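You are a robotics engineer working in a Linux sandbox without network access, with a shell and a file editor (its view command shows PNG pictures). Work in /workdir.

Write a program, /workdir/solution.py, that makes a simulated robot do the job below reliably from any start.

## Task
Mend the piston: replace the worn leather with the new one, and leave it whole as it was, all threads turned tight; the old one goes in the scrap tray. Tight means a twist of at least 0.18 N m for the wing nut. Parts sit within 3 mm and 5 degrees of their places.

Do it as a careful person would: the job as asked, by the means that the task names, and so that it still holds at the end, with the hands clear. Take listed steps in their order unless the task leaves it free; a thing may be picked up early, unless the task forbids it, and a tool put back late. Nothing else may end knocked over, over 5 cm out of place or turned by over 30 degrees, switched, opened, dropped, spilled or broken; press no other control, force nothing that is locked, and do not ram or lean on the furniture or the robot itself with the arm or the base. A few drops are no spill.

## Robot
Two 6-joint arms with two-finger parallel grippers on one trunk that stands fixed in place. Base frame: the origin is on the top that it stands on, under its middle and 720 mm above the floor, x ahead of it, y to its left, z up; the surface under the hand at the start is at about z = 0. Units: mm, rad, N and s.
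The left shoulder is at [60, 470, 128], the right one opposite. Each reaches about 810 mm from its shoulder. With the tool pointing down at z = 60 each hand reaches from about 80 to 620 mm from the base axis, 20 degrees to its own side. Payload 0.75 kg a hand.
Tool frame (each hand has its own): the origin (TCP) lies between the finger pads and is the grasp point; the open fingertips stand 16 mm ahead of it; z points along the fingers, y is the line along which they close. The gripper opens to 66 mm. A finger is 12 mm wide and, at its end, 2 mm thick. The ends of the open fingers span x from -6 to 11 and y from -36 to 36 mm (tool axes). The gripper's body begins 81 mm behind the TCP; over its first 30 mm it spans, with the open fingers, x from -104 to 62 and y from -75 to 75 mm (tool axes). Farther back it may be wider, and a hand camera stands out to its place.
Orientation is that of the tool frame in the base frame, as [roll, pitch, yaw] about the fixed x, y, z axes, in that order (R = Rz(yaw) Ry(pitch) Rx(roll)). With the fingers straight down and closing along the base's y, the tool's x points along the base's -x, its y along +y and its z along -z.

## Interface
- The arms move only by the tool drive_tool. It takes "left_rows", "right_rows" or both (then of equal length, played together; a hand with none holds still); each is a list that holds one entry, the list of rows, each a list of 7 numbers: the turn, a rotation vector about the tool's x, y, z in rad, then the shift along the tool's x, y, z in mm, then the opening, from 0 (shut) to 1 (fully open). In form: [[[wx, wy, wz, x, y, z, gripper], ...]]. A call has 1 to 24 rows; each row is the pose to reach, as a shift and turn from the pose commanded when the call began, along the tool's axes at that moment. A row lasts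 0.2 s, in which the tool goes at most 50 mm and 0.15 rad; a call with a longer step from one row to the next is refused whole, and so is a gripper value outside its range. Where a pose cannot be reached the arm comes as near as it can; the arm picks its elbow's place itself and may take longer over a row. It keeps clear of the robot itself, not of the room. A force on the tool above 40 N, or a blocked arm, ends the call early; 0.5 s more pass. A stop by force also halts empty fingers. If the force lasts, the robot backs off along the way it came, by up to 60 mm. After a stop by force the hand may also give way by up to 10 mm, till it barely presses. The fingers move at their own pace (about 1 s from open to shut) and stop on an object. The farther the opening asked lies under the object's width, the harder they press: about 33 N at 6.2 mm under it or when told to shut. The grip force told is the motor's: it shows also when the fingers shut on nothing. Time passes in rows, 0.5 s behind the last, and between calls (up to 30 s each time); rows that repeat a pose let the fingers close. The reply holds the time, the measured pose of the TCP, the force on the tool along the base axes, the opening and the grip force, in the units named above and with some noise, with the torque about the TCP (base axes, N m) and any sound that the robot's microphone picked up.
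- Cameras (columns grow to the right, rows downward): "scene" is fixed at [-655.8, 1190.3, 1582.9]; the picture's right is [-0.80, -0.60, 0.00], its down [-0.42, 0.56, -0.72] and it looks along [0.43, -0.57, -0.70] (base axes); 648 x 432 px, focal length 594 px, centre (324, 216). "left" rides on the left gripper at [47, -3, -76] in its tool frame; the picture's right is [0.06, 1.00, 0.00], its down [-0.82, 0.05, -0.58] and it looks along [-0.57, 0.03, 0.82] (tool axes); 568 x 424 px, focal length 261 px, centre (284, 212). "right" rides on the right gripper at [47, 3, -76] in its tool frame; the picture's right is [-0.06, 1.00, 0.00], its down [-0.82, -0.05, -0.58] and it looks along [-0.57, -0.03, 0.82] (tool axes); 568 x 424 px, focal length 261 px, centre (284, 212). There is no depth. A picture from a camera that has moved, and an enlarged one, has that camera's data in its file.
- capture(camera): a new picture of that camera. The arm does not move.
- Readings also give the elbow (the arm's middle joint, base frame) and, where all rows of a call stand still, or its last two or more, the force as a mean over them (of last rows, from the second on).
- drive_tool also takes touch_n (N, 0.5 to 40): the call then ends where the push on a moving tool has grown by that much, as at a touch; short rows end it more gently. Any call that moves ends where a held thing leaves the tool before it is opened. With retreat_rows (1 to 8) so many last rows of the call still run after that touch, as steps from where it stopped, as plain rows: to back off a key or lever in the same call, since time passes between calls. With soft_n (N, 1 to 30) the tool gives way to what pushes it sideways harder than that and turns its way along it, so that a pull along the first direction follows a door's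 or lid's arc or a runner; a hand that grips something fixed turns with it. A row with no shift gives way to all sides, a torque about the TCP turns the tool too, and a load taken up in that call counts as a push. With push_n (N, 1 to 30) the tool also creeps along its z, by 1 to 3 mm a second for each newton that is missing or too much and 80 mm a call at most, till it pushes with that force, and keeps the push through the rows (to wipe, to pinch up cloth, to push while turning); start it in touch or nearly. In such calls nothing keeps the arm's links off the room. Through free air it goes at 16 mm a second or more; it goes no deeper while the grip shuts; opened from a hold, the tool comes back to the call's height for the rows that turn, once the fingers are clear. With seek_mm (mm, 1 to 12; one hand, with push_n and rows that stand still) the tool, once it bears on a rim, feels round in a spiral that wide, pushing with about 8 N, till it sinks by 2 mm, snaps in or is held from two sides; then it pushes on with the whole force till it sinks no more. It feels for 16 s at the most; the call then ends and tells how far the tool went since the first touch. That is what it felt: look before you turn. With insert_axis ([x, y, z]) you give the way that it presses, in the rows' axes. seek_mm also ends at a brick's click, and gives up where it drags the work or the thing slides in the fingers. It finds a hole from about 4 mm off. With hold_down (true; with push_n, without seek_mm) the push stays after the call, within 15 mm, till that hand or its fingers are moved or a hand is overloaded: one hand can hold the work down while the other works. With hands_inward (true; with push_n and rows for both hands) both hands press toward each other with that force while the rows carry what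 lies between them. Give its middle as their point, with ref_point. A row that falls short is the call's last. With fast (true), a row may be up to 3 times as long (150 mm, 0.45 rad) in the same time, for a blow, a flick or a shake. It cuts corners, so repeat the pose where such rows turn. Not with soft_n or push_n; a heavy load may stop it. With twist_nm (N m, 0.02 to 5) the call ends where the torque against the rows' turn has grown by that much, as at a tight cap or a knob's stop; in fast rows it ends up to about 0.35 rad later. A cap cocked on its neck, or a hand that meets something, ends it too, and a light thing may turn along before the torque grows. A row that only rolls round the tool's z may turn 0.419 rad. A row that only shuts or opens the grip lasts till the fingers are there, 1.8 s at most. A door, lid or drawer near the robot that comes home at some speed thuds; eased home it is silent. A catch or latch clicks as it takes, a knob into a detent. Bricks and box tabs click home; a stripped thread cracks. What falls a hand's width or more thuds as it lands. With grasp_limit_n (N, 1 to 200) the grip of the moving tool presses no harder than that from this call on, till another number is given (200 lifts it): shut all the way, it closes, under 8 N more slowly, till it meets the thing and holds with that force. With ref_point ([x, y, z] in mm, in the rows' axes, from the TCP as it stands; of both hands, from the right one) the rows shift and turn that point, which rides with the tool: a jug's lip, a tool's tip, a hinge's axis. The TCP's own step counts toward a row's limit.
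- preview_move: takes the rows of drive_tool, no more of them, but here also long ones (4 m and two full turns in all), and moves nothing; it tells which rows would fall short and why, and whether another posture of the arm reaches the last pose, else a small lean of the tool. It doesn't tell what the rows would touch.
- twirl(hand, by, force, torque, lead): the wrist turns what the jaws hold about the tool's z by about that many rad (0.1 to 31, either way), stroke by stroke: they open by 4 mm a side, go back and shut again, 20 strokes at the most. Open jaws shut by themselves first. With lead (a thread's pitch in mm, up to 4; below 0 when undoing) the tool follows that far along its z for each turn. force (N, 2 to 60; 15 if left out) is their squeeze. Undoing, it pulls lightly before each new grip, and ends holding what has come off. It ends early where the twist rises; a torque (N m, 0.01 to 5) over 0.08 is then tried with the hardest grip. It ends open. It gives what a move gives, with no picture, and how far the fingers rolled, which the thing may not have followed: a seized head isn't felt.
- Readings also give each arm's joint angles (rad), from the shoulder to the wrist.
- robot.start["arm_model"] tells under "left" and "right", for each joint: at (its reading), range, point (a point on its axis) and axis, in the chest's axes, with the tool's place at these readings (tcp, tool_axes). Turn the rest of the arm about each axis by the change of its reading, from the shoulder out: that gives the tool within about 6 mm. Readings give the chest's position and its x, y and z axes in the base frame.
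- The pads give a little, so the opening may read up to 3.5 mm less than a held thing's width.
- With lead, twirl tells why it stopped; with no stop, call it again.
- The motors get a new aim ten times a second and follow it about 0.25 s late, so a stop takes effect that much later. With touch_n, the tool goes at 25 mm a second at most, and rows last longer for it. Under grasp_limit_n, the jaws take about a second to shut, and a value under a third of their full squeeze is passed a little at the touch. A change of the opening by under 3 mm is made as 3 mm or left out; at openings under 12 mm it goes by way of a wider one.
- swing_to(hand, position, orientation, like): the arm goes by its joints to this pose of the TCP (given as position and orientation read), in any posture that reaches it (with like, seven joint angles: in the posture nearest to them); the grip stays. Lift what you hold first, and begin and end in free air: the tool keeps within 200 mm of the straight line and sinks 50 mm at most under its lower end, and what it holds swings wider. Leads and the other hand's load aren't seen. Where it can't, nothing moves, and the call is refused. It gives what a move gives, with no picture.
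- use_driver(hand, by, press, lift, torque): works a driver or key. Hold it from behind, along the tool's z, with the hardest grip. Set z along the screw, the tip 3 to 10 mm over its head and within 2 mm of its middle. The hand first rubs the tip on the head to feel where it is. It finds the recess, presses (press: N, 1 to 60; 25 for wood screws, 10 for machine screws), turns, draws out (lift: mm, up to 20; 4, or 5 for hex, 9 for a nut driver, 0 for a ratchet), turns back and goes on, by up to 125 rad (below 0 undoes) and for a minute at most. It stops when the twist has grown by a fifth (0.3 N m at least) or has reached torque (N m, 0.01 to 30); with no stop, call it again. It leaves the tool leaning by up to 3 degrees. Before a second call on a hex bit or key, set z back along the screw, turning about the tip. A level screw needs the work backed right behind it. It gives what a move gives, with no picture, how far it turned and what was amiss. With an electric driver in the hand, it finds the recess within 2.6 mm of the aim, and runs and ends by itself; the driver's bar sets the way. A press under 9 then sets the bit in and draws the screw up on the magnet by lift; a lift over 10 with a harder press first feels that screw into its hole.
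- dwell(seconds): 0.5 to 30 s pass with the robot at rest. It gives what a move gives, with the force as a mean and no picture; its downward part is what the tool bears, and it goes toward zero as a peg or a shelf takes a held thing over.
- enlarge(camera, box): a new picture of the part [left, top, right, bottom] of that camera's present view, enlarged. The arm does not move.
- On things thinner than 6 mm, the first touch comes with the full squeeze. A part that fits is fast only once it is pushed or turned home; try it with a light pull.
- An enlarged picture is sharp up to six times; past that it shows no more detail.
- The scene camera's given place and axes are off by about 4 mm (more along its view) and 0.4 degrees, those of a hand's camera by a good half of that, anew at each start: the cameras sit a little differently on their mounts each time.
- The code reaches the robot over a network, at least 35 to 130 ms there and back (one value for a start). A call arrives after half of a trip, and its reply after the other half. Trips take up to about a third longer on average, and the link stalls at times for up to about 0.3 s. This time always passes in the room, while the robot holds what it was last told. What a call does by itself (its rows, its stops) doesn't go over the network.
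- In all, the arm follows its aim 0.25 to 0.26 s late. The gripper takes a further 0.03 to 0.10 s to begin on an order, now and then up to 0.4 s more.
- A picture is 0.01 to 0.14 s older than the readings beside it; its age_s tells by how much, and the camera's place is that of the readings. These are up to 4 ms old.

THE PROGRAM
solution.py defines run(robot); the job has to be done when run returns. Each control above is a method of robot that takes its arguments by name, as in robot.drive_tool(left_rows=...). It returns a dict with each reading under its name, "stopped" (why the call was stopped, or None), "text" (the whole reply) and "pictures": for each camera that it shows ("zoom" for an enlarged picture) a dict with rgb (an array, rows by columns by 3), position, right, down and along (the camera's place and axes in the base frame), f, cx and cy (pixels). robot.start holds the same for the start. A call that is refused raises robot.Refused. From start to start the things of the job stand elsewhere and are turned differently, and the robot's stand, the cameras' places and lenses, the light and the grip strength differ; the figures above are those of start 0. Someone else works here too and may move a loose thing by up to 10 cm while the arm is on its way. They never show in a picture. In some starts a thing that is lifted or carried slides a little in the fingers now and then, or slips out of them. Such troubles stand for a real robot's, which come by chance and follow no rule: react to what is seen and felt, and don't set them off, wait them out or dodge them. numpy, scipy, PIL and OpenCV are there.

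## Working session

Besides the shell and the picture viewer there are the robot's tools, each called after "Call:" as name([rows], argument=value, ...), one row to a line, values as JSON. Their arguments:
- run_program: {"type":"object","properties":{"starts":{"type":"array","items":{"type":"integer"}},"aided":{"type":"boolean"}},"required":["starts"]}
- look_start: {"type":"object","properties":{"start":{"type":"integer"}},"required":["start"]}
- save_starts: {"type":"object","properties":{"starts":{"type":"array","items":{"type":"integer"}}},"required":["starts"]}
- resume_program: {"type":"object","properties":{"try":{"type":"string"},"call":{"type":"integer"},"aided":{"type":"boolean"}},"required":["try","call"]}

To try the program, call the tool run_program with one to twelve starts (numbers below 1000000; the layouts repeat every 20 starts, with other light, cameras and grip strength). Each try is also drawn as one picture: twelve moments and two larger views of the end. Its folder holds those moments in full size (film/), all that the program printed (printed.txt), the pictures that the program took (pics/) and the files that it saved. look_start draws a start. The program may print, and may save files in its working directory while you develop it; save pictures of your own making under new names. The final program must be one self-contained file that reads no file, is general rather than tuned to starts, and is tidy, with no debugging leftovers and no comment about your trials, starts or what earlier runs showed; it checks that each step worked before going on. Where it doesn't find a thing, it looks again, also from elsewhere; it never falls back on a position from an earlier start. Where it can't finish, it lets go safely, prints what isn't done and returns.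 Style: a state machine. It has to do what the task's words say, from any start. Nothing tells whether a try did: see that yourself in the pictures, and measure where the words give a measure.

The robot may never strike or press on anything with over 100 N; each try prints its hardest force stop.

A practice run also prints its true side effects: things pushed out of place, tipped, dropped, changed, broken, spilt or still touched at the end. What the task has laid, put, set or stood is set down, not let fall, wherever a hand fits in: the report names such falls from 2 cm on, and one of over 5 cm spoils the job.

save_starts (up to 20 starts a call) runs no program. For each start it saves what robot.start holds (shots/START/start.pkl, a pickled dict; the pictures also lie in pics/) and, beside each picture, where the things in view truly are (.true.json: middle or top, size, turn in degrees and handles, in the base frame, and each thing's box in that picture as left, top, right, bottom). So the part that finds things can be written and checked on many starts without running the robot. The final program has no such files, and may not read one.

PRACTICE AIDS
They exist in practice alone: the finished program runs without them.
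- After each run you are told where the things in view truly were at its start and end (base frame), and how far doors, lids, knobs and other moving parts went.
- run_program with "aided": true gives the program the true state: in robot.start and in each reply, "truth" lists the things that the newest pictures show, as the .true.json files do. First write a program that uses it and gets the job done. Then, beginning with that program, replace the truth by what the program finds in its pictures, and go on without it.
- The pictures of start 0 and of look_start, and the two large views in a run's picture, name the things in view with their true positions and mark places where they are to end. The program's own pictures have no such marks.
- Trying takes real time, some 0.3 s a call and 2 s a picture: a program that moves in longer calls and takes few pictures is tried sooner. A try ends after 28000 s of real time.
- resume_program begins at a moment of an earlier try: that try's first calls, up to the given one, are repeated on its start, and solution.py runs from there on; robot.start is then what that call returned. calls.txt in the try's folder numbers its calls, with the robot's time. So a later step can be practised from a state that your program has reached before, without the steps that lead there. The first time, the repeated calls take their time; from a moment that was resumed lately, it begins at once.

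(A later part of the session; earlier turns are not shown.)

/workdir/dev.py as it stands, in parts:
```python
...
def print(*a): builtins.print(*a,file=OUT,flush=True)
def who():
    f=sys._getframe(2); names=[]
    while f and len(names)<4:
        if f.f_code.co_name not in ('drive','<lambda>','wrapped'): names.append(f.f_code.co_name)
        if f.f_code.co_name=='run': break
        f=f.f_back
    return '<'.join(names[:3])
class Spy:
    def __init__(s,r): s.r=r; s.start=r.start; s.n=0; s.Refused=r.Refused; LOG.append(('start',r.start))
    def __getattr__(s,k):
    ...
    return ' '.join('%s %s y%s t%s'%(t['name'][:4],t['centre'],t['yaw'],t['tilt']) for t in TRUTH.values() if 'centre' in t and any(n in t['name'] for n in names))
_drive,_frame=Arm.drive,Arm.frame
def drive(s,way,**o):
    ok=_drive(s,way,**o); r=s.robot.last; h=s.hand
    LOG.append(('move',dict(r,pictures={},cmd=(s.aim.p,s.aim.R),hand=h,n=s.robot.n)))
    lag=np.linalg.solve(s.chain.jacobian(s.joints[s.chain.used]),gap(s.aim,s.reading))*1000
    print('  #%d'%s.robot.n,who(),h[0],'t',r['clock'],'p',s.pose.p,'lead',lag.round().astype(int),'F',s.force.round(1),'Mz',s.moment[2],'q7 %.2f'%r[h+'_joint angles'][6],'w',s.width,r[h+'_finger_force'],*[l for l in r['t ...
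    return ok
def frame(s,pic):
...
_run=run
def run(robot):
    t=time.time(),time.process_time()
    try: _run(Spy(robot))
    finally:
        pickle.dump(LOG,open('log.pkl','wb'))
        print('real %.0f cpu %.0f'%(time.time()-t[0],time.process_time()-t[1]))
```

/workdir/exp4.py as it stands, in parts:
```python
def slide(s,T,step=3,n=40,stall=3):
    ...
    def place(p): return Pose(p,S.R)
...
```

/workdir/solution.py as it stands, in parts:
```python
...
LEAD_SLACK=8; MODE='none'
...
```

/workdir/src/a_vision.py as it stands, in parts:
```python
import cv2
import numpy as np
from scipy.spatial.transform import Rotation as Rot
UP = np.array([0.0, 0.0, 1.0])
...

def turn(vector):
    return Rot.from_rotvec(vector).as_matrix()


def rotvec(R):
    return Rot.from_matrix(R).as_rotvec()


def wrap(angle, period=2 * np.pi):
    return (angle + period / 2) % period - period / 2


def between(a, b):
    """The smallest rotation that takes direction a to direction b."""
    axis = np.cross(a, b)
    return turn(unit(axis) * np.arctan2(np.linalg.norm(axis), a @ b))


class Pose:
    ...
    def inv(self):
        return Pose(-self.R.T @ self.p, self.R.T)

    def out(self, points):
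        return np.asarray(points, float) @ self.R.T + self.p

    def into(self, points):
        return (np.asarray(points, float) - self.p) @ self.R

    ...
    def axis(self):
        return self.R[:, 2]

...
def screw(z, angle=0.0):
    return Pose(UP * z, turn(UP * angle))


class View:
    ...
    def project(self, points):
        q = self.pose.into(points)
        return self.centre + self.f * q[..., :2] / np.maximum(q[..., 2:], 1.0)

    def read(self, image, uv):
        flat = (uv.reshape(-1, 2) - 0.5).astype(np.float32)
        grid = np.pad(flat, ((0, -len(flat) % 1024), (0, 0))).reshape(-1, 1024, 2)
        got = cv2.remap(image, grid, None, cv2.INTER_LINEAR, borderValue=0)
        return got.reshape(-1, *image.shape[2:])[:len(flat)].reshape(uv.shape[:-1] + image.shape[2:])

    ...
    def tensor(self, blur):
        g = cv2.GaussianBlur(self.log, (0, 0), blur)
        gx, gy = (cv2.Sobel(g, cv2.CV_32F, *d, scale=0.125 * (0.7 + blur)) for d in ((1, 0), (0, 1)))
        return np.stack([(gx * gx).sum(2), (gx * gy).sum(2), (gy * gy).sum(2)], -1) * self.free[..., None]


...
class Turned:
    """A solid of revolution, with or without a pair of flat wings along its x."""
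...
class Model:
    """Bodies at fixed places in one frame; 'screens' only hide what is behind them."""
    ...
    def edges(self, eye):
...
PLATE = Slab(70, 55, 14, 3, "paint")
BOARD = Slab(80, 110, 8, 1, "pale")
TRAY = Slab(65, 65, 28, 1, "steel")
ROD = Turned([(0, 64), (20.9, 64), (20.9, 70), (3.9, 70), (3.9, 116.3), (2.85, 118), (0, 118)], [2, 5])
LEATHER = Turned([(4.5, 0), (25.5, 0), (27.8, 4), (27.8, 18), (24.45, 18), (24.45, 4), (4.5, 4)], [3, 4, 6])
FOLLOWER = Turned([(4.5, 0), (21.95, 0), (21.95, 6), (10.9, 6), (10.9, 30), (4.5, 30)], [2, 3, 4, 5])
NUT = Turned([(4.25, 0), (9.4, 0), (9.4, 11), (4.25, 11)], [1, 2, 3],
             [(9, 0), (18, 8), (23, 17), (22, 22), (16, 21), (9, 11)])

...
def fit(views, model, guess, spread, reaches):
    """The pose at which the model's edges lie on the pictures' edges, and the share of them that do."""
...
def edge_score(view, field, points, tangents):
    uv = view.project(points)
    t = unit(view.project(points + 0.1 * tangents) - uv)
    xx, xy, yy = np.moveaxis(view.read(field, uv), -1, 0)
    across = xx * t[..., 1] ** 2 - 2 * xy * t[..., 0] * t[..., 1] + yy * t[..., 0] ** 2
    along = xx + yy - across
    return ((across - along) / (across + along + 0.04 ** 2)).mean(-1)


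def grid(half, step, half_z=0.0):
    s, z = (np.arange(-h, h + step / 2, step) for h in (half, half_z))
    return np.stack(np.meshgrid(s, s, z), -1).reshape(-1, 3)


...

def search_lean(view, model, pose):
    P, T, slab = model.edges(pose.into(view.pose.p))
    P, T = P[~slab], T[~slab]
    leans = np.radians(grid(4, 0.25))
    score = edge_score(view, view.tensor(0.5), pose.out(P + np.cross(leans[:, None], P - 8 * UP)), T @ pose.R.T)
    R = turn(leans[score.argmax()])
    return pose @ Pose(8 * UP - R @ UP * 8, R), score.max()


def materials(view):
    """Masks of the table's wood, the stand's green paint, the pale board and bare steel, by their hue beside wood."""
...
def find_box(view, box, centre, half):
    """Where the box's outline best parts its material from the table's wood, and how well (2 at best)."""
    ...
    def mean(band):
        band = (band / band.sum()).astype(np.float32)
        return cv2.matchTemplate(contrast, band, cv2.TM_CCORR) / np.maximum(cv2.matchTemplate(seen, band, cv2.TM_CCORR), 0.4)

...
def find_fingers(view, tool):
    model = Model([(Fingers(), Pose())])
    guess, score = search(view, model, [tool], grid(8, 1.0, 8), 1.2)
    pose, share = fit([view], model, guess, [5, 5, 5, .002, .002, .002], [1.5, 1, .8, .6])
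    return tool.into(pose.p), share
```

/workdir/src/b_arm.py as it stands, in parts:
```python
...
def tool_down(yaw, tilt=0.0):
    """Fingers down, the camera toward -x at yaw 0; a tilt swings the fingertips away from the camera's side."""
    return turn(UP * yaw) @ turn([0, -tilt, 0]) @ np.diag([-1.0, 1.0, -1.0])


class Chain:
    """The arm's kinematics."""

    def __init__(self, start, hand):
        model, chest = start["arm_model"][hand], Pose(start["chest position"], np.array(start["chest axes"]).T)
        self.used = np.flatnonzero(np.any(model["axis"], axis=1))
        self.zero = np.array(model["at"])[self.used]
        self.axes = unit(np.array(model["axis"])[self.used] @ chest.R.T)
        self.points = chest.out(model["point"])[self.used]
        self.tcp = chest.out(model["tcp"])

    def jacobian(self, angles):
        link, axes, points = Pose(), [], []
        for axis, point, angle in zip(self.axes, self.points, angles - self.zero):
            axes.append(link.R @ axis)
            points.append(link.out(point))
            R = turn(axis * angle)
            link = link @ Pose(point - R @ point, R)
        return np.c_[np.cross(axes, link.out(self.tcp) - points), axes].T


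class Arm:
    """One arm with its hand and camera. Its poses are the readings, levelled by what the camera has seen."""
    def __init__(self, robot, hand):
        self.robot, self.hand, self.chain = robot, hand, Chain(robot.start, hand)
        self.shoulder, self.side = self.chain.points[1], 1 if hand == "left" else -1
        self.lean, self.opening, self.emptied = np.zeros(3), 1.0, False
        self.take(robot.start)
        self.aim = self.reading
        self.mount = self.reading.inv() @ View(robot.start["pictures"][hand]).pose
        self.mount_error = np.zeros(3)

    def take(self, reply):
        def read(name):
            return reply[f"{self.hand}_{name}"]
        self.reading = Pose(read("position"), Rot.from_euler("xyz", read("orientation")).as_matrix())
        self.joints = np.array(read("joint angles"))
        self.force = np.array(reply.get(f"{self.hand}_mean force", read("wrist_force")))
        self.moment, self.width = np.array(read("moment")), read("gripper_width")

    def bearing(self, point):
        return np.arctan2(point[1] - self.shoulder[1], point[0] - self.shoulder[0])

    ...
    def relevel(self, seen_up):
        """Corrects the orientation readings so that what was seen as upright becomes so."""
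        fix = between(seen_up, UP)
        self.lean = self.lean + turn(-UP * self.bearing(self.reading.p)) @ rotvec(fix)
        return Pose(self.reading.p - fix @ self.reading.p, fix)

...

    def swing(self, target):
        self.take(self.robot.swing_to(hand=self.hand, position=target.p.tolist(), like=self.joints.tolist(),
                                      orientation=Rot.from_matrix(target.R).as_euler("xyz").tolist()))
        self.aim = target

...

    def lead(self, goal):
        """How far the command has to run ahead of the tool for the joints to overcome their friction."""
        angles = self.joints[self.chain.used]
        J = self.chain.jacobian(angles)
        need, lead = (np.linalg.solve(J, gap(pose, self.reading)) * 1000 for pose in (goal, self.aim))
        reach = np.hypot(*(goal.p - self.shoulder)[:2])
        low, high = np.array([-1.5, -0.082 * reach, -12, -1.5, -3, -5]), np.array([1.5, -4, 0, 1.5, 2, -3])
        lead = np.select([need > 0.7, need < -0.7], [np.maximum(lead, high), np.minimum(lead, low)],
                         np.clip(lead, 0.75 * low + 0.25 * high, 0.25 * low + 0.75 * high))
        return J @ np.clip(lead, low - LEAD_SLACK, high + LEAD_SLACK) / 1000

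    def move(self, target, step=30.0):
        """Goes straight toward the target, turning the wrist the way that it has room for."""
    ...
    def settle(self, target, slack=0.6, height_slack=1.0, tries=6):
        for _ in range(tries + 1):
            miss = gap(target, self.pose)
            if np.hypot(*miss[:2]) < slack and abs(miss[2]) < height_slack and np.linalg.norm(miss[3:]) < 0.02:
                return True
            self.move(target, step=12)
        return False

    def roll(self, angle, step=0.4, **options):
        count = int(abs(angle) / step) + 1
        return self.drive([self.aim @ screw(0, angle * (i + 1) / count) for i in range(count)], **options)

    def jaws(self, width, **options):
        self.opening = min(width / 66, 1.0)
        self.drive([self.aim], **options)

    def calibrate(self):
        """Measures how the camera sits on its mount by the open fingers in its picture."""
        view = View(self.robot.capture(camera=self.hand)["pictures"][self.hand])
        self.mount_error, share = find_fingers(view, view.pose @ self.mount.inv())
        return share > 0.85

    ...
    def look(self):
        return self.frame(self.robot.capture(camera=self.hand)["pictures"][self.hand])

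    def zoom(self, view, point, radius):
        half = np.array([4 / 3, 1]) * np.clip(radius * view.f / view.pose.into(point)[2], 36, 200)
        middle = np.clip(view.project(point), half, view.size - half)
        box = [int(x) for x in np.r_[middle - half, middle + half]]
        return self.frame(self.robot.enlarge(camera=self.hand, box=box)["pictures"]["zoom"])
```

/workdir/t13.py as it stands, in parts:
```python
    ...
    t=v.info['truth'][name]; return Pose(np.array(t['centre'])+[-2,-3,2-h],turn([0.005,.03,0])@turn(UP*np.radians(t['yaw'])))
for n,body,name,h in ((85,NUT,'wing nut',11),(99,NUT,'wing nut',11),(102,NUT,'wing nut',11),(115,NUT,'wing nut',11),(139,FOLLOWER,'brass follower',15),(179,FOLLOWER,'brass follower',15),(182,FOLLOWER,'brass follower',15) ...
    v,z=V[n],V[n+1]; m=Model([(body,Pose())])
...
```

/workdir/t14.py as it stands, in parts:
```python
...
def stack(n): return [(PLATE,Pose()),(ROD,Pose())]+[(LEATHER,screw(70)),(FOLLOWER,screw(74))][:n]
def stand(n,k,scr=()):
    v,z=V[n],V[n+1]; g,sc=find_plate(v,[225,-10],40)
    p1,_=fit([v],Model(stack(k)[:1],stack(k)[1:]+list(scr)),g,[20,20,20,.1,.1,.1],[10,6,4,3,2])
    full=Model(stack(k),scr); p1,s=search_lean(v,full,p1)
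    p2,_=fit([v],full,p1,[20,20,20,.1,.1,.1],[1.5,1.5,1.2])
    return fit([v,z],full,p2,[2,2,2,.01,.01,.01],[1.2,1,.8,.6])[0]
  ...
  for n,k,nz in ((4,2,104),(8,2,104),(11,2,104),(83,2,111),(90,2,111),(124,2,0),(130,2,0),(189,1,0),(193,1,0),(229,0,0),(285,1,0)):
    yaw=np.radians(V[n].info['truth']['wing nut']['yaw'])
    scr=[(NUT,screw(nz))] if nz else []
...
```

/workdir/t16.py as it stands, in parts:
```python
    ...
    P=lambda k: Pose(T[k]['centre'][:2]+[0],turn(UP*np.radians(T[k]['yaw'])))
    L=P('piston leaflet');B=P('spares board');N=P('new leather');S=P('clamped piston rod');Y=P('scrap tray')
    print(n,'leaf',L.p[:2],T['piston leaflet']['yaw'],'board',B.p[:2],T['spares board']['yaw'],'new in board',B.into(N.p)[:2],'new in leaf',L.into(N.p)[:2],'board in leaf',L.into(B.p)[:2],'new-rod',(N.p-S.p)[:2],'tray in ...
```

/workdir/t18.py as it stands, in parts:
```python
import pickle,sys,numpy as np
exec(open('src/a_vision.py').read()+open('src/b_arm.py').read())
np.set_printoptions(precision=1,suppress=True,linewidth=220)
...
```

```bash
cd /workdir && python - <<'E'
s=open('src/a_vision.py').read()
a=s.index("def grid("); b=s.index("def search_lean")
s=s[:a]+'''def grid(half, step, rise=0.0):
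    s, z = (np.arange(-round(h / d), round(h / d) + 1) * d for h, d in ((half, step), (rise, 1.5 * step)))
    return np.stack(np.meshgrid(s, s, z), -1).reshape(-1, 3)


def search(view, model, poses, half, rise, count=1):
    """Tries each pose at shifts up to half sideways and rise in height; the best few that lie apart, with scores."""
    field, scores = view.tensor(1.5), []
    shifts = grid(half, 2.5 * max(view.pose.into(poses[0].p)[2], 80) / view.f, rise)
    for pose in poses:
        P, T, _ = model.edges(pose.into(view.pose.p))
        P, T = pose.out(P), T @ pose.R.T
        scores.append(np.concatenate([edge_score(view, field, P + part[:, None], T)
                                      for part in np.array_split(shifts, 1 + len(shifts) // 2000)]))
    which, score, found = np.argmax(scores, 0), np.max(scores, 0), []
    for _ in range(count):
        i = score.argmax()
        found.append((poses[which[i]] + shifts[i], score[i]))
        score = np.where(across(shifts - shifts[i]) < 12, -1, score)
    return found


'''+s[b:]
s=s.replace("    guess, score = search(view, model, [tool], grid(8, 1.0, 8), 1.2)\n","    guess, _ = search(view, model, [tool], 8, 8)[0]\n")
s=s.replace('''def turn(vector):''','''def across(v):
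    return np.hypot(v[..., 0], v[..., 1])


def turn(vector):''')
s=s.replace('''    across = xx * t[..., 1] ** 2 - 2 * xy * t[..., 0] * t[..., 1] + yy * t[..., 0] ** 2
    along = xx + yy - across
    return ((across - along) / (across + along + 0.04 ** 2)).mean(-1)''','''    crosswise = xx * t[..., 1] ** 2 - 2 * xy * t[..., 0] * t[..., 1] + yy * t[..., 0] ** 2
    return ((2 * crosswise - xx - yy) / (xx + yy + 0.04 ** 2)).mean(-1)''')
s=s.replace('''NUT = Turned([(4.25, 0), (9.4, 0), (9.4, 11), (4.25, 11)], [1, 2, 3],
             [(9, 0), (18, 8), (23, 17), (22, 22), (16, 21), (9, 11)])''','''HUB = Turned([(4.25, 0), (9.4, 0), (9.4, 11), (4.25, 11)], [1, 2, 3])
NUT = Turned(HUB.profile.corners, HUB.rings, [(9, 0), (18, 8), (23, 17), (22, 22), (16, 21), (9, 11)])''')
open('src/a_vision.py','w').write(s)

s=open('src/b_arm.py').read()
s=s.replace('''        self.lean, self.opening, self.emptied = np.zeros(3), 1.0, False
''','''        self.lean, self.opening, self.held = np.zeros(3), 1.0, None
''')
a=s.index("    def swing("); b=s.index("    def lead(")
s=s[:a]+'''    def sync(self):
        """Commands the pose that is read, so that the command is known; in free air only."""
        pose = self.reading
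        self.take(self.robot.swing_to(hand=self.hand, position=pose.p.tolist(), like=self.joints.tolist(),
                                      orientation=Rot.from_matrix(pose.R).as_euler("xyz").tolist()))
        self.aim = pose

    def drive(self, way, **options):
        """Commands these poses, one a row; false if the call ended early."""
        for first in range(0, len(way), 24):
            batch = way[first:first + 24]
            steps = [self.aim.inv() @ pose for pose in batch]
            rows = [[*rotvec(step.R).tolist(), *step.p.tolist(), self.opening] for step in steps]
            reply = self.robot.drive_tool(**{self.hand + "_rows": [rows]}, **options)
            self.take(reply)
            whole = not reply["stopped"] and "out of reach" not in reply["text"]
            self.aim = batch[-1] if whole else self.reading
            if self.held and (self.width < 0.6 * self.held.width or "left the tool" in (reply["stopped"] or "")):
                part, self.held = self.held, None
                part.place = Pose(self.pose.p * [1, 1, 0] + 4 * UP)
                raise Trouble(f"the {part.name} slipped from the fingers")
            if not whole:
                return False
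        return True

'''+s[b:]
s=s.replace("reach = np.hypot(*(goal.p - self.shoulder)[:2])","reach = across(goal.p - self.shoulder)").replace("np.hypot(*miss[:2]) < slack","across(miss) < slack")
s=s.replace("low - LEAD_SLACK, high + LEAD_SLACK","low - 7, high + 7")
s=s.replace('''    def roll(self, angle, step=0.4, **options):
        count = int(abs(angle) / step) + 1
        return self.drive([self.aim @ screw(0, angle * (i + 1) / count) for i in range(count)], **options)
''','''    def slide(self, target, step, push=4.0):
        """Goes up or down the vertical through the target, step by step; false where something holds it back."""
        sense = np.sign(target.p[2] - self.pose.p[2])
        free, stalls = [3.0], 0
        while (rest := sense * (target.p[2] - self.pose.p[2])) > 1.0:
            before, stride = self.pose.p[2], min(rest, step)
            self.move(target + UP * sense * (stride - rest))
            drag = -sense * self.force[2]
            if sense * (self.pose.p[2] - before) > 0.4 * stride:
                free, stalls = free + [drag], 0
            else:
                stalls += 1
            if stalls > 4 or (stalls and drag > np.median(free) + push) or drag > 25:
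                return False
        return True

    def roll(self, angle, step=0.4, hold=0, **options):
        count = int(abs(angle) / step) + 1
        way = [self.aim @ screw(0, angle * (i + 1) / count) for i in range(count)]
        return self.drive(way + way[-1:] * hold, **options)
''')
s=s.replace('''class Chain:''','''class Trouble(Exception):
    """A step has not worked out."""


class Chain:''')
open('src/b_arm.py','w').write(s)
E
cat > src/c_job.py <<'E'


@dataclass(eq=False)
class Part:
    name: str
    body: Turned
    seat: float     # the height of its underside on the rod
    grip: float     # the height of the TCP over its underside
    width: float    # what the fingers read when they hold it
    gape: float     # the opening with which they come and go
    squeeze: float
    place: Pose = None


class State(Enum):
    SURVEY = "find the piston, the spares and the scrap tray"
    UNSCREW = "unscrew the wing nut"
    PARK_NUT = "take the wing nut off"
    PARK_FOLLOWER = "take the follower off"
    SCRAP_LEATHER = "put the worn leather in the scrap tray"
    FIT_LEATHER = "fit the new leather"
    FIT_FOLLOWER = "fit the follower"
    FIT_NUT = "set the wing nut on the rod"
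    SCREW_DOWN = "screw the wing nut down"
    TIGHTEN = "tighten the wing nut"
    INSPECT = "check the result"


TIP = 118.0             # the height of the rod's end
LOOSE = 111.0           # the height at which the nut lies on the first turn of the thread
ROLL_END = 2.85         # the wrist's range, either way
FORK_PLAY = 0.92        # how far the fork turns before it bears on the wings
TIGHT = 0.36            # N m as read, with a margin for the wrist's friction over the 0.18 asked for
BOX_FOUND, PART_FOUND = 0.95, 0.72
TRIES = 6


class Job:
    def __init__(self, robot):
        self.arms = [Arm(robot, "left"), Arm(robot, "right")]
        self.nut = Part("wing nut", NUT, 104, 19.5, 18, 36, 200)
        self.follower = Part("follower", FOLLOWER, 74, 30, 20, 35, 200)
        self.worn = Part("worn leather", LEATHER, 70, 22, 53, 66, 6)
        self.new = Part("new leather", LEATHER, 70, 22, 53, 66, 6)
        self.stack = [self.worn, self.follower, self.nut]
        self.stand = self.board = self.tray = self.fitter = self.helper = None

    # Getting about

    def over(self, arm, point, height, yaw=None):
        """The tool pose with the fingertips' middle that high over the point. The helper's hand leans outward."""
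        lean = arm is not self.fitter
        if yaw is None:
            yaw = arm.bearing(point) if lean else 0.0
        return Pose(point + UP * height, tool_down(yaw, 0.3 * lean)) @ Pose([-2.5, 0, 0])

    def travel(self, arm, target):
        """Goes to the target over everything on the table, and no higher than that takes."""
        def raised(pose):
            floor = np.interp(across(pose.p - self.stand.p), [75, 150], [140, 50]) + (arm.held.grip if arm.held else 20)
            return pose + UP * max(0.0, floor - pose.p[2])

        start = arm.pose
        low = min(start.p[2], target.p[2])
        shares = np.linspace(0, 1, int(across(target.p - start.p) / 70) + 2)[1:-1]
        way = [Pose((start.p + s * (target.p - start.p)) * [1, 1, 0] + UP * low, target.R) for s in shares]
        if across(target.p - start.p) > 8 or abs(arm.twist(target) - arm.twist(start)) > 0.3:
            for pose in map(raised, [start, *way, target]):
                if np.linalg.norm(pose.p - arm.pose.p) > 6 and np.linalg.norm(pose.p - target.p) > 1:
                    if not arm.move(pose):
                        raise Trouble("the way is barred")
        arm.move(target)

    def rest(self, arm):
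        home = Pose([170, arm.side * 300, 260], tool_down(0))
        if np.linalg.norm(home.p - arm.pose.p) > 20:
            arm.move(arm.pose + UP * max(0.0, 200 - arm.pose.p[2]))
            arm.move(home)

    def use(self, arm):
        for other in self.arms:
            if other is not arm:
                self.rest(other)
        return arm

    # Looking

    def models(self, parts, base=0.0):
        return [(HUB if part is self.nut else part.body, screw(part.seat - base)) for part in parts]

    def see_stand(self, arm):
        """Measures the stand from where the hand is, and levels the arm by the rod."""
        view = arm.look()
        pose, score = find_box(view, PLATE, self.stand.p, 110)
        if score < BOX_FOUND:
            return False
        plate, rod = [(PLATE, Pose())], [(ROD, Pose())]
        below = self.models(part for part in self.stack if part is not self.nut)
        nut = self.models([self.nut] * (self.nut in self.stack))
        wide, whole = [20, 20, 20, 0.1, 0.1, 0.1], Model(plate + rod + below, nut)
        pose, _ = fit([view], Model(plate, rod + below + nut), pose, wide, [10, 6, 4, 3, 2])
        pose, _ = fit([view], whole, search_lean(view, whole, pose), wide, [1.5, 1.5, 1.2])
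        close = arm.zoom(view, pose.out(90 * UP), 38)
        pose, share = fit([view, close], whole, pose, [2, 2, 2, 0.01, 0.01, 0.01], [1.2, 1, 0.8])
        if not nut:
            pose, _ = fit([view, close], Model(plate + rod, below), pose, [1, 1, 1, 0.01, 0.01, 0.01], [1.2, 0.8, 0.6])
        note('stand', score, share, pose.out(TIP * UP), pose.axis[:2] * 57.3)
        if share < 0.55 or pose.axis[2] < np.cos(0.15):
            return False
        self.stand = arm.relevel(pose.axis) @ pose
        return True

    def visit_stand(self, arm, yaw=None):
        """Brings the open hand straight over the rod and measures the stand from there."""
        if arm.opening < 1:
            arm.jaws(66)
        height = 150 if across(arm.pose.p - self.stand.p) < 8 else 175
        for attempt in range(6):
            aimed = self.stand.p
            self.travel(arm, self.over(arm, aimed, height, yaw))
            if not self.see_stand(arm):
                height = 200 + 30 * attempt
            elif height == 150 and across(self.stand.p - aimed) < 5:
                return
            else:
                height = 150
        raise Trouble("the piston is not in sight")

    def see(self, arm, part, guesses, half, rise, play=4.0, lean=0.03, screens=()):
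        """The part's pose near one of the guesses, or None. Play and lean say how freely it may lie."""
        view, model = arm.look(), Model([(part.body, Pose())], screens)
        pose, score = search(view, model, guesses, half, rise)[0]
        pose, _ = fit([view], model, pose, [play, play, 5, lean, lean, 0.2], [2, 1.5, 1.2])
        close = arm.zoom(view, pose.out(12 * UP), 34)
        pose, share = fit([close], model, pose, [play, play, 3, lean, lean, 0.1], [1.2, 1, 0.8, 0.6])
        note('see', part.name, score, share, pose.p, pose.axis[:2] * 57.3, 'tool', view.tool.into(pose.p), part=part)
        return pose if share > PART_FOUND else None

    def upright(self, part, point):
        turns = np.arange(0, np.pi, 0.13) if part is self.nut else [0.0]
        return [Pose(point) @ screw(0, angle) for angle in turns]

    def on_rod(self, arm, part):
        """The part's pose on the rod, or None if it is not there."""
        seat = (part.seat + LOOSE) / 2 if part is self.nut else part.seat
        screens = [(ROD, screw(-seat))] + self.models((p for p in self.stack if p.seat != part.seat), seat)
        pose = self.see(arm, part, self.upright(part, self.stand.out(seat * UP)), 1, 5, 0.3, 0.03, screens)
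        if pose and across(pose.p - self.stand.p) < 3 and abs(pose.p[2] - self.stand.p[2] - seat) < 7:
            part.place = pose
            return pose

    def in_hand(self, arm):
        """Measures how the held part sits in the fingers."""
        part = arm.held
        for leans in ([0], [-0.36, -0.24, -0.12, 0.12, 0.24, 0.36]):
            guesses = [arm.pose @ Pose(R=turn([0, lean, 0])) @ arm.hold for lean in leans]
            if pose := self.see(arm, part, guesses, 7, 8, lean=0.1):
                arm.hold = arm.pose.inv() @ pose
                return
        raise Trouble(f"the {part.name} is not seen in the fingers")

    def scan(self, arm, part, centre):
        """Looks from high up for the part within a hand's length of the centre; its pose or None."""
        self.travel(arm, Pose(centre * [1, 1, 0] + [-25, 0, 290], tool_down(0)))
        view, ground = arm.look(), centre * [1, 1, 0] + UP * (self.stand.p[2] + 4)
        model = Model([(HUB if part is self.nut else part.body, Pose())])
        for pose, _ in search(arm.zoom(view, ground, 140), model, [Pose(ground)], 130, 0, 6):
            if across(pose.p - self.stand.p) < 30:
                continue
            close, whole = arm.zoom(view, pose.p + 10 * UP, 50), Model([(part.body, Pose())])
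            pose, score = search(close, whole, self.upright(part, pose.p), 4, 0)[0]
            pose, share = fit([close], whole, pose, [4, 4, 1, 0.02, 0.02, 0.1], [2, 1.5, 1.2, 1])
            note('scan', part.name, _, score, share, pose.p, part=part)
            if share > PART_FOUND:
                return pose

    def locate(self, arm, part):
        """Finds a loose part where it was last seen or round there, and leaves the hand over it."""
        def from_above(pose):
            self.travel(arm, self.over(arm, pose.p, 85))
            return self.see(arm, part, self.upright(part, pose.p), 14, 5)

        last = part.place.p
        pose = from_above(part.place)
        for centre in (last, self.board.p, last + [110, 0, 0], last - [90, 0, 0], self.stand.p, self.tray.p):
            if not pose and (pose := self.scan(arm, part, centre)):
                pose = from_above(pose)
        if not pose:
            raise Trouble(f"the {part.name} is not found")
        part.place = pose

    def free_spot(self, arm):
        """Looks the board over for the place on it that lies farthest from its edges and from all else."""
        for _ in range(3):
            aimed = self.board.p
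            self.travel(arm, Pose(aimed * [1, 1, 0] + [-45, 0, 300], tool_down(0)))
            view = arm.look()
            board, score = find_box(view, BOARD, aimed, 110)
            if score > BOX_FOUND:
                self.board = board
            if score > BOX_FOUND and across(board.p - aimed) < 40:
                break
        x, y = np.meshgrid(np.arange(-80, 81, 2.0), np.arange(-110, 111, 2.0))
        points = self.board.out(np.stack([x, y, 0 * x + BOARD.top + self.stand.p[2]], -1))
        bare = view.read(materials(view)["pale"] + 1 - view.free, view.project(points)) > 0.5
        bare = np.pad(cv2.medianBlur(bare.astype(np.uint8), 5), 1)
        room = 2 * cv2.distanceTransform(bare, cv2.DIST_L2, 5)[1:-1, 1:-1]
        merit = np.minimum(room, 36) - np.maximum(np.abs(y) - 62, 0) - 0.02 * np.abs(points[..., 0] - 200)
        for part in (self.new, self.nut, self.follower):
            if part.place and part not in self.stack:
                merit -= 0.4 * np.maximum(80 - across(points - part.place.p), 0)
        merit -= 0.4 * np.maximum(150 - across(points - self.stand.p), 0)
        note('spot', score, self.board.p, np.degrees(self.board.yaw), merit.max(), points.reshape(-1, 3)[merit.argmax()])
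        return points.reshape(-1, 3)[merit.argmax()]

    # Handling

    def wing_yaw(self, arm, twist):
        """The tool's yaw that puts the wings between the fingers, with the wrist's roll nearest to this twist."""
        wanted = arm.bearing(self.nut.place.p) - twist
        return wanted + wrap(self.nut.place.yaw - wanted, np.pi)

    def close_on(self, arm, part, yaw=None):
        """Comes down on the part from just above it and grips it."""
        target = self.over(arm, part.place.p, part.grip, yaw)
        if not arm.slide(target, 9) and arm.pose.p[2] > target.p[2] + 2.5:
            raise Trouble(f"the fingers met something over the {part.name}")
        arm.settle(target, 0.9, 1.2, 4)
        arm.jaws(0, grasp_limit_n=part.squeeze)
        for _ in range(3):
            if arm.width > part.width + 2.5:
                arm.drive([arm.aim] * 3)
        if abs(arm.width - part.width) > 5:
            raise Trouble(f"the fingers missed the {part.name}")
        arm.held, arm.hold = part, arm.pose.inv() @ part.place

    def let_go(self, arm):
        part, arm.held = arm.held, None
        arm.move(arm.pose)
        part.place = arm.pose @ arm.hold
        arm.jaws(part.gape)
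        arm.slide(arm.pose + 24 * UP, 12)

    def take_off(self, arm, part, yaw=None):
        """Grips the top part on the rod and draws it off; false if it holds fast."""
        part.place = Pose(self.stand.p * [1, 1, 0] + UP * part.place.p[2], part.place.R)
        arm.jaws(part.gape)
        self.close_on(arm, part, yaw)
        if not arm.slide(arm.pose + UP * (self.stand.p[2] + TIP + 10 - part.place.p[2]), 5, 6):
            self.let_go(arm)
            return False
        self.stack.remove(part)
        self.in_hand(arm)
        return True

    def fetch(self, arm, part):
        """Finds a loose part and picks it up."""
        self.locate(arm, part)
        yaw = self.wing_yaw(arm, -0.9 * arm.side) if part is self.nut else None
        arm.jaws(part.gape)
        self.travel(arm, self.over(arm, part.place.p, part.grip + 32, yaw))
        pose = self.see(arm, part, [part.place], 7, 3)
        if not pose:
            raise Trouble(f"the {part.name} has moved")
        part.place = pose
        self.close_on(arm, part, yaw)
        arm.slide(arm.pose + 16 * UP, 8)

    def carrying(self, arm, point):
        """The tool pose that holds the part upright with its underside at the point."""
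        R = self.over(arm, point, 0).R
        R = between(R @ arm.hold.axis, UP) @ R
        return Pose(point - R @ arm.hold.p, R)

    def set_down(self, arm, point):
        self.travel(arm, self.carrying(arm, point + 16 * UP))
        arm.slide(self.carrying(arm, point - 14 * UP), 3)
        self.let_go(arm)

    def put_on(self, arm, part):
        """Lowers the held part over the rod onto its seat and lets go of it there."""
        def at(height, aside=0.0):
            return self.carrying(arm, self.stand.p + UP * height + aside)

        def height():
            return (arm.pose @ arm.hold).p[2] - self.stand.p[2]

        self.travel(arm, at(TIP + 16))
        asides = [np.zeros(3)] * 2 + [turn(UP * 2.4 * i) @ [1.0 + 0.2 * i, 0, 0] for i in range(10)]
        for aside in asides:
            self.in_hand(arm)
            arm.settle(at(TIP + 7, aside), 0.7, 3, 3)
            arm.slide(at(TIP - 6, aside), 2.5)
            note('threading', height(), (arm.pose @ arm.hold).p - self.stand.p, part=part)
            if height() < TIP - 3.5:
                break
            arm.slide(at(TIP + 9, aside), 6)
        else:
            raise Trouble(f"the {part.name} does not go over the rod")
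        arm.slide(at(part.seat - 4, aside), 4, 6)
        note('seated', height(), (arm.pose @ arm.hold).p - self.stand.p, part=part)
        self.let_go(arm)

    def roll_axis(self, arm):
        """Where the TCP has to be for the wrist to roll about the rod: the mean of two views half a turn apart."""
        self.visit_stand(arm)
        first, half_turn = self.stand.p + TIP * UP, -np.pi * np.sign(arm.twist(arm.pose))
        lean = arm.lean
        arm.roll(half_turn)
        seen = self.see_stand(arm)
        arm.lean = (arm.lean + lean) / 2
        return (first + self.stand.p + TIP * UP) / 2 if seen else first

    def stroke(self, arm, tip, wings, sense, **options):
        """Sets the fingers like a fork over the wings and turns them to the end of the wrist's range."""
        end = sense * ROLL_END
        twist = end - sense * (1.6 + (sense * (end - wings) - 1.6) % np.pi)
        arm.roll(twist - arm.twist(arm.pose))
        arm.settle(Pose(tip + 7 * UP, tool_down(arm.bearing(tip) - twist)), 1.2, 2, 4)
        arm.jaws(27, grasp_limit_n=200)
        if arm.width > 30:
            raise Trouble("the fork met the wings' ends")
        whole = arm.roll(end - arm.twist(arm.pose), **options)
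        wings = arm.twist(arm.pose) - sense * FORK_PLAY
        arm.jaws(66)
        return wings, whole

    def see_nut(self, arm):
        """The nut's height on the rod, and the wrist's roll that lies along its wings."""
        self.visit_stand(arm)
        pose = self.on_rod(arm, self.nut)
        if not pose:
            raise Trouble("the wing nut is not seen on the rod")
        return pose.p[2] - self.stand.p[2], arm.bearing(pose.p) - pose.yaw

    # The states; each returns the next

    def survey(self):
        best = {box: (None, 0.0) for box in (PLATE, BOARD, TRAY)}
        for arm in self.arms:
            arm.sync()
        for x, y in ((150, 130), (240, 130), (150, 280), (90, 180)):
            for arm in self.arms:
                arm.move(Pose([x, arm.side * y, 320], tool_down(0)))
                arm.calibrated = arm.calibrated or arm.calibrate()
                view = arm.look()
                for box in best:
                    found = find_box(view, box, [x + 50, arm.side * y], 200)
                    best[box] = max(best[box], found, key=lambda item: item[1])
            note('survey', *[(p.p, s) for p, s in best.values()])
            if min(score for _, score in best.values()) > BOX_FOUND and all(arm.calibrated for arm in self.arms):
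                break
        else:
            raise Trouble("not everything is in sight")
        self.stand, self.board, self.tray = (pose for pose, _ in best.values())
        self.fitter, self.helper = (min(self.arms, key=lambda arm: across(arm.shoulder - pose.p))
                                    for pose in (self.board, self.tray))
        arm = self.use(self.fitter)
        self.visit_stand(arm)
        self.new.place = self.scan(arm, self.new, self.board.p)
        if not self.new.place:
            self.new.place = self.board + BOARD.top * UP
            self.locate(arm, self.new)
        return State.UNSCREW

    def unscrew(self):
        arm = self.use(self.fitter)
        height, wings = self.see_nut(arm)
        tip = self.roll_axis(arm)
        for _ in range(int(np.clip((LOOSE - height) / 0.6, 2, 11) + 1.5)):
            wings, _ = self.stroke(arm, tip, wings, -1)
        return State.PARK_NUT

    def park(self, part):
        """Takes a part off the rod and stands it on the board; false if it holds fast."""
        arm = self.use(self.fitter)
        spot = self.free_spot(arm)
        self.visit_stand(arm)
        if self.on_rod(arm, part):
            if part not in self.stack:
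                self.stack.append(part)
            yaw = self.wing_yaw(arm, -1.2 * arm.side) if part is self.nut else None
            self.travel(arm, self.over(arm, self.stand.p, 150, yaw))
            if not self.take_off(arm, part, yaw):
                return False
            self.set_down(arm, spot)
        elif part in self.stack:
            self.stack.remove(part)
        self.locate(arm, part)
        return True

    def park_nut(self):
        return State.PARK_FOLLOWER if self.park(self.nut) else State.UNSCREW

    def park_follower(self):
        return State.SCRAP_LEATHER if self.park(self.follower) else State.PARK_FOLLOWER

    def see_tray(self, arm):
        for height in (170, 230, 290):
            self.travel(arm, self.over(arm, self.tray.p, height) @ screw(-20))
            pose, score = find_box(arm.look(), TRAY, self.tray.p, 110)
            note('tray', score, pose.p)
            if score > BOX_FOUND:
                self.tray = pose + UP * self.stand.p[2]
                return
        raise Trouble("the scrap tray is not in sight")

    def in_tray(self, arm):
        floor = self.tray.p + 4 * UP
        self.travel(arm, self.over(arm, floor, 130))
        pose = self.see(arm, self.worn, [Pose(floor)], 40, 3)
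        return pose and np.abs(self.tray.into(pose.p)[:2]).max() < 45

    def scrap_leather(self):
        arm = self.use(self.helper)
        self.visit_stand(arm)
        if self.on_rod(arm, self.worn):
            self.stack = [self.worn]
            if not self.take_off(arm, self.worn):
                return State.SCRAP_LEATHER
        else:
            self.stack = []
            self.see_tray(arm)
            if self.in_tray(arm):
                return State.FIT_LEATHER
            self.fetch(arm, self.worn)
        self.see_tray(arm)
        self.set_down(arm, self.tray.p + 4 * UP)
        return State.FIT_LEATHER if self.in_tray(arm) else State.SCRAP_LEATHER

    def fit_part(self, part):
        """True once the part is seen on the rod; till then each call fetches it and puts it there."""
        arm = self.use(self.fitter)
        self.visit_stand(arm)
        loose = part.place
        if not self.on_rod(arm, part):
            part.place = loose
            self.stack = [p for p in self.stack if p is not part]
            self.fetch(arm, part)
            self.put_on(arm, part)
            self.stack.append(part)
            return False
        if part not in self.stack:
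            self.stack.append(part)
        return True

    def fit_leather(self):
        return State.FIT_FOLLOWER if self.fit_part(self.new) else State.FIT_LEATHER

    def fit_follower(self):
        return State.FIT_NUT if self.fit_part(self.follower) else State.FIT_FOLLOWER

    def fit_nut(self):
        return State.SCREW_DOWN if self.fit_part(self.nut) else State.FIT_NUT

    def screw_down(self):
        arm = self.use(self.fitter)
        height, wings = self.see_nut(arm)
        tip = self.roll_axis(arm)
        for _ in range(15):
            wings, whole = self.stroke(arm, tip, wings, 1, step=0.25, twist_nm=0.12)
            note('stroke', whole, part=self.nut)
            if not whole:
                return State.TIGHTEN
        return State.SCREW_DOWN

    def tighten(self):
        arm = self.use(self.fitter)
        height, _ = self.see_nut(arm)
        if height > self.nut.seat + 2.5:
            return State.SCREW_DOWN
        yaw = self.wing_yaw(arm, -0.4)
        self.visit_stand(arm, yaw)
        self.nut.place = Pose(self.stand.p + UP * self.nut.seat, self.nut.place.R)
        arm.jaws(self.nut.gape)
        self.close_on(arm, self.nut, yaw)
        arm.held = None
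        arm.move(arm.pose)
        twist = 0.0
        while twist < TIGHT and arm.twist(arm.pose) < ROLL_END:
            arm.roll(0.1 if twist < 0.2 else 0.05, hold=2)
            twist = arm.moment[2]
            note('tighten', twist, part=self.nut)
        arm.roll(-0.04)
        arm.jaws(66)
        return State.INSPECT if twist >= TIGHT else State.SCREW_DOWN

    def inspect(self):
        arm = self.use(self.fitter)
        height, _ = self.see_nut(arm)
        return None if abs(height - self.nut.seat) < 2.5 else State.SCREW_DOWN

    def recover(self):
        """Empties both hands: what one still holds is stood on the board."""
        for arm in self.arms:
            if arm.held:
                self.set_down(arm, self.board.p + UP * (self.stand.p[2] + BOARD.top))
            if arm.opening < 1:
                arm.jaws(max(arm.width + 14, 36))
                arm.slide(arm.pose + 30 * UP, 10)
                arm.jaws(66)

    def work(self):
        state, visits = State.SURVEY, Counter()
        while state and visits[state] < TRIES:
            visits[state] += 1
            note('STATE', state.name)
            try:
                state = getattr(self, state.name.lower())()
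            except Trouble as trouble:
                print(f"Trying to {state.value}: {trouble}.")
                self.recover()
        for arm in self.arms:
            self.rest(arm)
        if state:
            print("Not done:", "; ".join(s.value for s in list(State)[list(State).index(state):]))
        else:
            print("The piston is mended.")


def run(robot):
    Job(robot).work()
E
python - <<'E'
import re
s=open('/workdir/src/a_vision.py').read()
s=s.replace("import cv2\n","from collections import Counter\nfrom dataclasses import dataclass\nfrom enum import Enum\n\nimport cv2\n",1)
s=s.replace("    return pose @ Pose(8 * UP - R @ UP * 8, R), score.max()","    return pose @ Pose(8 * UP - R @ UP * 8, R)")
open('/workdir/src/a_vision.py','w').write(s)
s=open('/workdir/src/b_arm.py').read()
s=s.replace("self.lean, self.opening, self.held = np.zeros(3), 1.0, None","self.lean, self.opening, self.held, self.hold, self.calibrated = np.zeros(3), 1.0, None, None, False")
open('/workdir/src/b_arm.py','w').write(s)
s=open('/workdir/dev.py').read()
s=s.replace("_drive,_frame=","""def note(*a,part=None):
    t=TRUTH.get({'follower':'brass follower'}.get(part.name,part.name)) if part else None
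    print(*['%.2f'%x if isinstance(x,(float,np.floating)) else x for x in a],'| true %s y%s t%s'%(t['centre'],t['yaw'],t['tilt']) if t else '')
_drive,_frame=""")
s=s.replace("""    ok=_drive(s,way,**o); r=s.robot.last; h=s.hand
""","""    try: return _drive(s,way,**o)
    finally: logdrive(s)
def logdrive(s):
    r=s.robot.last; h=s.hand
""").replace("'left joints allow'))])\n    return ok","'left joints allow'))])").replace("('drive','<lambda>','wrapped')","('drive','<lambda>','logdrive','move')")
s=s.replace("    try: _run(Spy(robot))\n","    try: _run(Spy(robot))\n    except Exception:\n        import traceback; print(traceback.format_exc()); raise\n")
s=s.replace("s.Refused=r.Refused;","s.Refused=r.Refused;")
open('/workdir/dev.py','w').write(s)
E
cat > mk.sh <<'E'
cd /workdir; cat src/*.py dev.py > solution.py; python -c "import solution" && python -m pyflakes solution.py 2>/dev/null; rm -f dev.txt
E
sh mk.sh
```

```text
(no output)
```

Call:
run_program(starts=[2,4], aided=true)

```text
start 2: the program ran to its end; ended at 499 s after 425 calls; force stops 0; side effects: none; picture: runs/016_start2/film.png
truly, at the start (base frame, mm): clamped piston rod middle [247.0, -23.0, 59.0], turned -99.0 degrees; new leather middle [294.0, -185.0, 17.0], turned -105.0 degrees; brass follower middle [247.0, -23.0, 89.0], turned -99.0 degrees; wing nut middle [247.0, -23.0, 115.0], turned -99.0 degrees; worn leather middle [247.0, -23.0, 79.0], turned -99.0 degrees; plunger scrap top [198.0, 179.0, 4.0], turned -92.0 degrees; spares board middle [253.0, -215.0, 15.0], turned -86.0 degrees; piston leaflet middle [490.0, -58.0, 133.0], turned -91.0 degrees; scrap tray middle [198.0, 179.0, 14.0], turned -92.0 degrees
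truly, at the end (base frame, mm): clamped piston rod middle [247.0, -23.0, 59.0], turned -99.0 degrees; new leather middle [294.0, -185.0, 17.0], turned -105.0 degrees; brass follower middle [207.0, -256.0, 23.0], turned -100.0 degrees; wing nut middle [201.0, -177.0, 19.0], turned -3.0 degrees; worn leather middle [246.0, -22.0, 87.0], turned -100.0 degrees; plunger scrap top [198.0, 179.0, 4.0], turned -92.0 degrees; spares board middle [253.0, -215.0, 15.0], turned -86.0 degrees; scrap tray middle [198.0, 179.0, 14.0], turned -92.0 degrees; piston leaflet middle [490.0, -58.0, 133.0], turned -91.0 degrees
truly, parts that move: mailer right inner wall turns from 90 (shut) to 0 (open) degrees: 0 at the start, 0 to 0 on the way, 0 at the end

start 4: the program ran to its end; ended at 599 s after 472 calls; force stops 0; side effects: none; picture: runs/016_start4/film.png
truly, at the start (base frame, mm): clamped piston rod middle [190.0, -49.0, 59.0], turned -89.0 degrees; new leather middle [268.0, -197.0, 17.0], turned 78.0 degrees; brass follower middle [190.0, -49.0, 89.0], turned -89.0 degrees; wing nut middle [190.0, -49.0, 115.0], turned -89.0 degrees; worn leather middle [190.0, -49.0, 79.0], turned -89.0 degrees; plunger scrap top [284.0, 132.0, 4.0], turned -68.0 degrees; spares board middle [288.0, -223.0, 15.0], turned -89.0 degrees; scrap tray middle [284.0, 132.0, 14.0], turned -68.0 degrees; piston leaflet middle [512.0, -32.0, 133.0], turned -90.0 degrees
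truly, at the end (base frame, mm): clamped piston rod middle [190.0, -49.0, 59.0], turned -89.0 degrees; new leather middle [268.0, -197.0, 17.0], turned 78.0 degrees; brass follower middle [316.0, -267.0, 23.0], turned -89.0 degrees; wing nut middle [236.0, -268.0, 19.0], turned -24.0 degrees; worn leather middle [191.0, -48.0, 82.0], turned -90.0 degrees; plunger scrap top [284.0, 132.0, 4.0], turned -68.0 degrees; spares board middle [288.0, -223.0, 15.0], turned -89.0 degrees; scrap tray middle [284.0, 132.0, 14.0], turned -68.0 degrees
```

```bash
cd /workdir; grep -v "^  #" runs/016_start2/dev.txt | cut -c1-170 | head -60; tail -1 runs/016_start2/dev.txt
```

```text
STATE SURVEY 
survey (array([254.,  -8.,   0.]), np.float32(1.7896467)) (array([ 288., -200.,    0.]), np.float32(1.0542829)) (array([198., 168.,   0.]), np.float32(1.6437104)) 
stand 1.60 0.92 [248.32 -18.3  118.94] [-2.38 -0.18] 
stand 1.51 0.90 [245.63 -18.52 119.83] [-0.16 -0.05] 
scan new leather 0.95 0.97 0.99 [ 292.99 -179.49    6.62] | true [294.0, -185.0, 17.0] y-105.0 t0
STATE UNSCREW 
stand 1.60 0.91 [245.17 -18.25 119.64] [ 0.08 -0.  ] 
stand 1.46 0.90 [245.54 -18.27 119.73] [-0.06  0.06] 
see wing nut 0.63 0.92 [246.58 -18.27 103.43] [-0.33 -0.13] tool [-0.09 -0.15 47.62] | true [247.0, -23.0, 115.0] y-99.0 t0
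stand 1.50 0.91 [245.5  -18.59 119.7 ] [ 0.01 -0.06] 
stand 1.26 0.89 [246.69 -17.21 119.83] [ 1.06 -0.23] 
STATE PARK_NUT 
spot 1.71 [ 266. -210.    0.] 96.00 35.88 [ 206.01 -232.39    9.81] 
stand 1.61 0.90 [245.98 -18.38 119.54] [-0.46  0.12] 
stand 1.57 0.91 [245.34 -18.26 119.45] [-0.11  0.07] 
see wing nut 0.60 0.89 [246.52 -19.03 109.44] [0.47 2.07] tool [ 0.31 -0.63 40.4 ] | true [247.0, -23.0, 122.0] y-172.0 t0
STATE UNSCREW 
stand 1.57 0.91 [245.55 -18.23 119.96] [ 0.02 -0.03] 
see wing nut 0.59 0.94 [246.64 -18.29 110.72] [-0.22 -0.49] tool [ 2.16 -0.96 41.21] | true [247.0, -23.0, 122.0] y-173.0 t0
stand 1.56 0.91 [245.56 -18.24 119.71] [ 0.03 -0.01] 
stand 1.34 0.91 [246.37 -17.17 119.81] [ 1.1  -0.28] 
STATE PARK_NUT 
spot 1.53 [ 266. -210.    0.] 96.00 36.00 [ 199.95 -174.71    9.79] 
stand 1.60 0.90 [246.07 -18.39 119.67] [-0.5   0.13] 
stand 1.57 0.91 [245.34 -18.31 119.86] [-0.03  0.  ] 
see wing nut 0.72 0.93 [246.42 -18.18 110.77] [-0.11  0.37] tool [ 1.34 -0.73 39.54] | true [247.0, -22.0, 122.0] y2.0 t0
see wing nut 0.51 0.93 [246.45 -16.75 131.88] [ 0.49 -0.5 ] tool [ 2.33  0.04 17.03] | true [247.0, -21.0, 143.0] y3.0 t0
see wing nut 0.58 0.85 [ 201.49 -172.81    7.15] [-0.05 -0.24] tool [ 1.59 -2.26 86.31] | true [201.0, -177.0, 19.0] y-3.0 t0
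STATE PARK_FOLLOWER 
spot 1.59 [ 264. -208.    0.] 96.00 35.87 [ 206.52 -254.26    9.86] 
stand 1.63 0.95 [245.28 -18.29 120.01] [ 0.06 -0.02] 
stand 1.56 0.95 [245.36 -18.34 119.94] [-0.16  0.01] 
see follower 0.80 0.98 [245.4  -18.33  74.74] [ 0.66 -0.02] tool [ 1.89 -0.67 75.38] | true [247.0, -23.0, 89.0] y-99.0 t0
see follower 0.61 0.97 [246.31 -17.01 129.4 ] [ 0.3  -0.03] tool [ 2.59  0.16 30.34] | true [247.0, -21.0, 144.0] y-99.0 t0
see follower 0.81 0.96 [ 207.7  -253.02    8.17] [ 0.66 -0.22] tool [ 2.55 -0.91 84.7 ] | true [207.0, -256.0, 23.0] y-100.0 t0
STATE SCRAP_LEATHER 
stand 1.37 0.91 [244.34 -27.13 121.07] [-0.19  2.27] 
stand 1.22 0.91 [244.27 -24.94 120.77] [-0.13  0.31] 
see worn leather 0.86 0.93 [244.13 -24.65  72.23] [-0.34  0.08] tool [24.23  0.13 78.04] | true [247.0, -23.0, 79.0] y-99.0 t0
STATE SCRAP_LEATHER 
stand 1.03 0.45 [230.96 -28.15 118.59] [-5.96  0.9 ] 
stand 1.40 0.72 [244.16 -23.6  121.17] [ 0.08 -0.43] 
stand 1.05 0.76 [246.29 -29.51 124.97] [ 1.36 -3.09] 
stand 1.16 0.75 [245.31 -26.96 120.78] [-1.24  3.12] 
stand 1.04 0.63 [243.23 -21.61 121.23] [-0.64  3.39] 
stand 0.97 0.66 [246.75 -27.34 123.59] [ 2.13 -6.  ] 
Trying to put the worn leather in the scrap tray: the piston is not in sight.
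STATE SCRAP_LEATHER 
stand 1.35 0.75 [246.11 -27.54 120.95] [-1.44  2.44] 
stand 1.05 0.58 [236.65 -28.38 120.6 ] [-3.54 -0.37] 
stand 1.07 0.46 [225.94 -39.45 116.94] [-3.65 -2.89] 
stand 1.47 0.53 [219.66 -39.1  122.51] [ 4.45 -0.66] 
stand 1.60 0.76 [233.15 -22.25 130.91] [ 3.69 -0.5 ] 
stand 1.15 0.75 [246.22 -29.78 124.07] [ 0.97 -1.82] 
Trying to put the worn leather in the scrap tray: the piston is not in sight.
STATE SCRAP_LEATHER 
stand 1.36 0.74 [245.56 -27.69 121.07] [-1.1   2.56] 
stand 1.08 0.61 [242.81 -21.54 122.44] [-0.73  3.81] 
stand 0.99 0.68 [247.24 -26.28 123.1 ] [ 2.28 -5.75] 
stand 1.14 0.75 [245.65 -26.46 120.93] [-1.61  2.19] 
real 427 cpu 38
```

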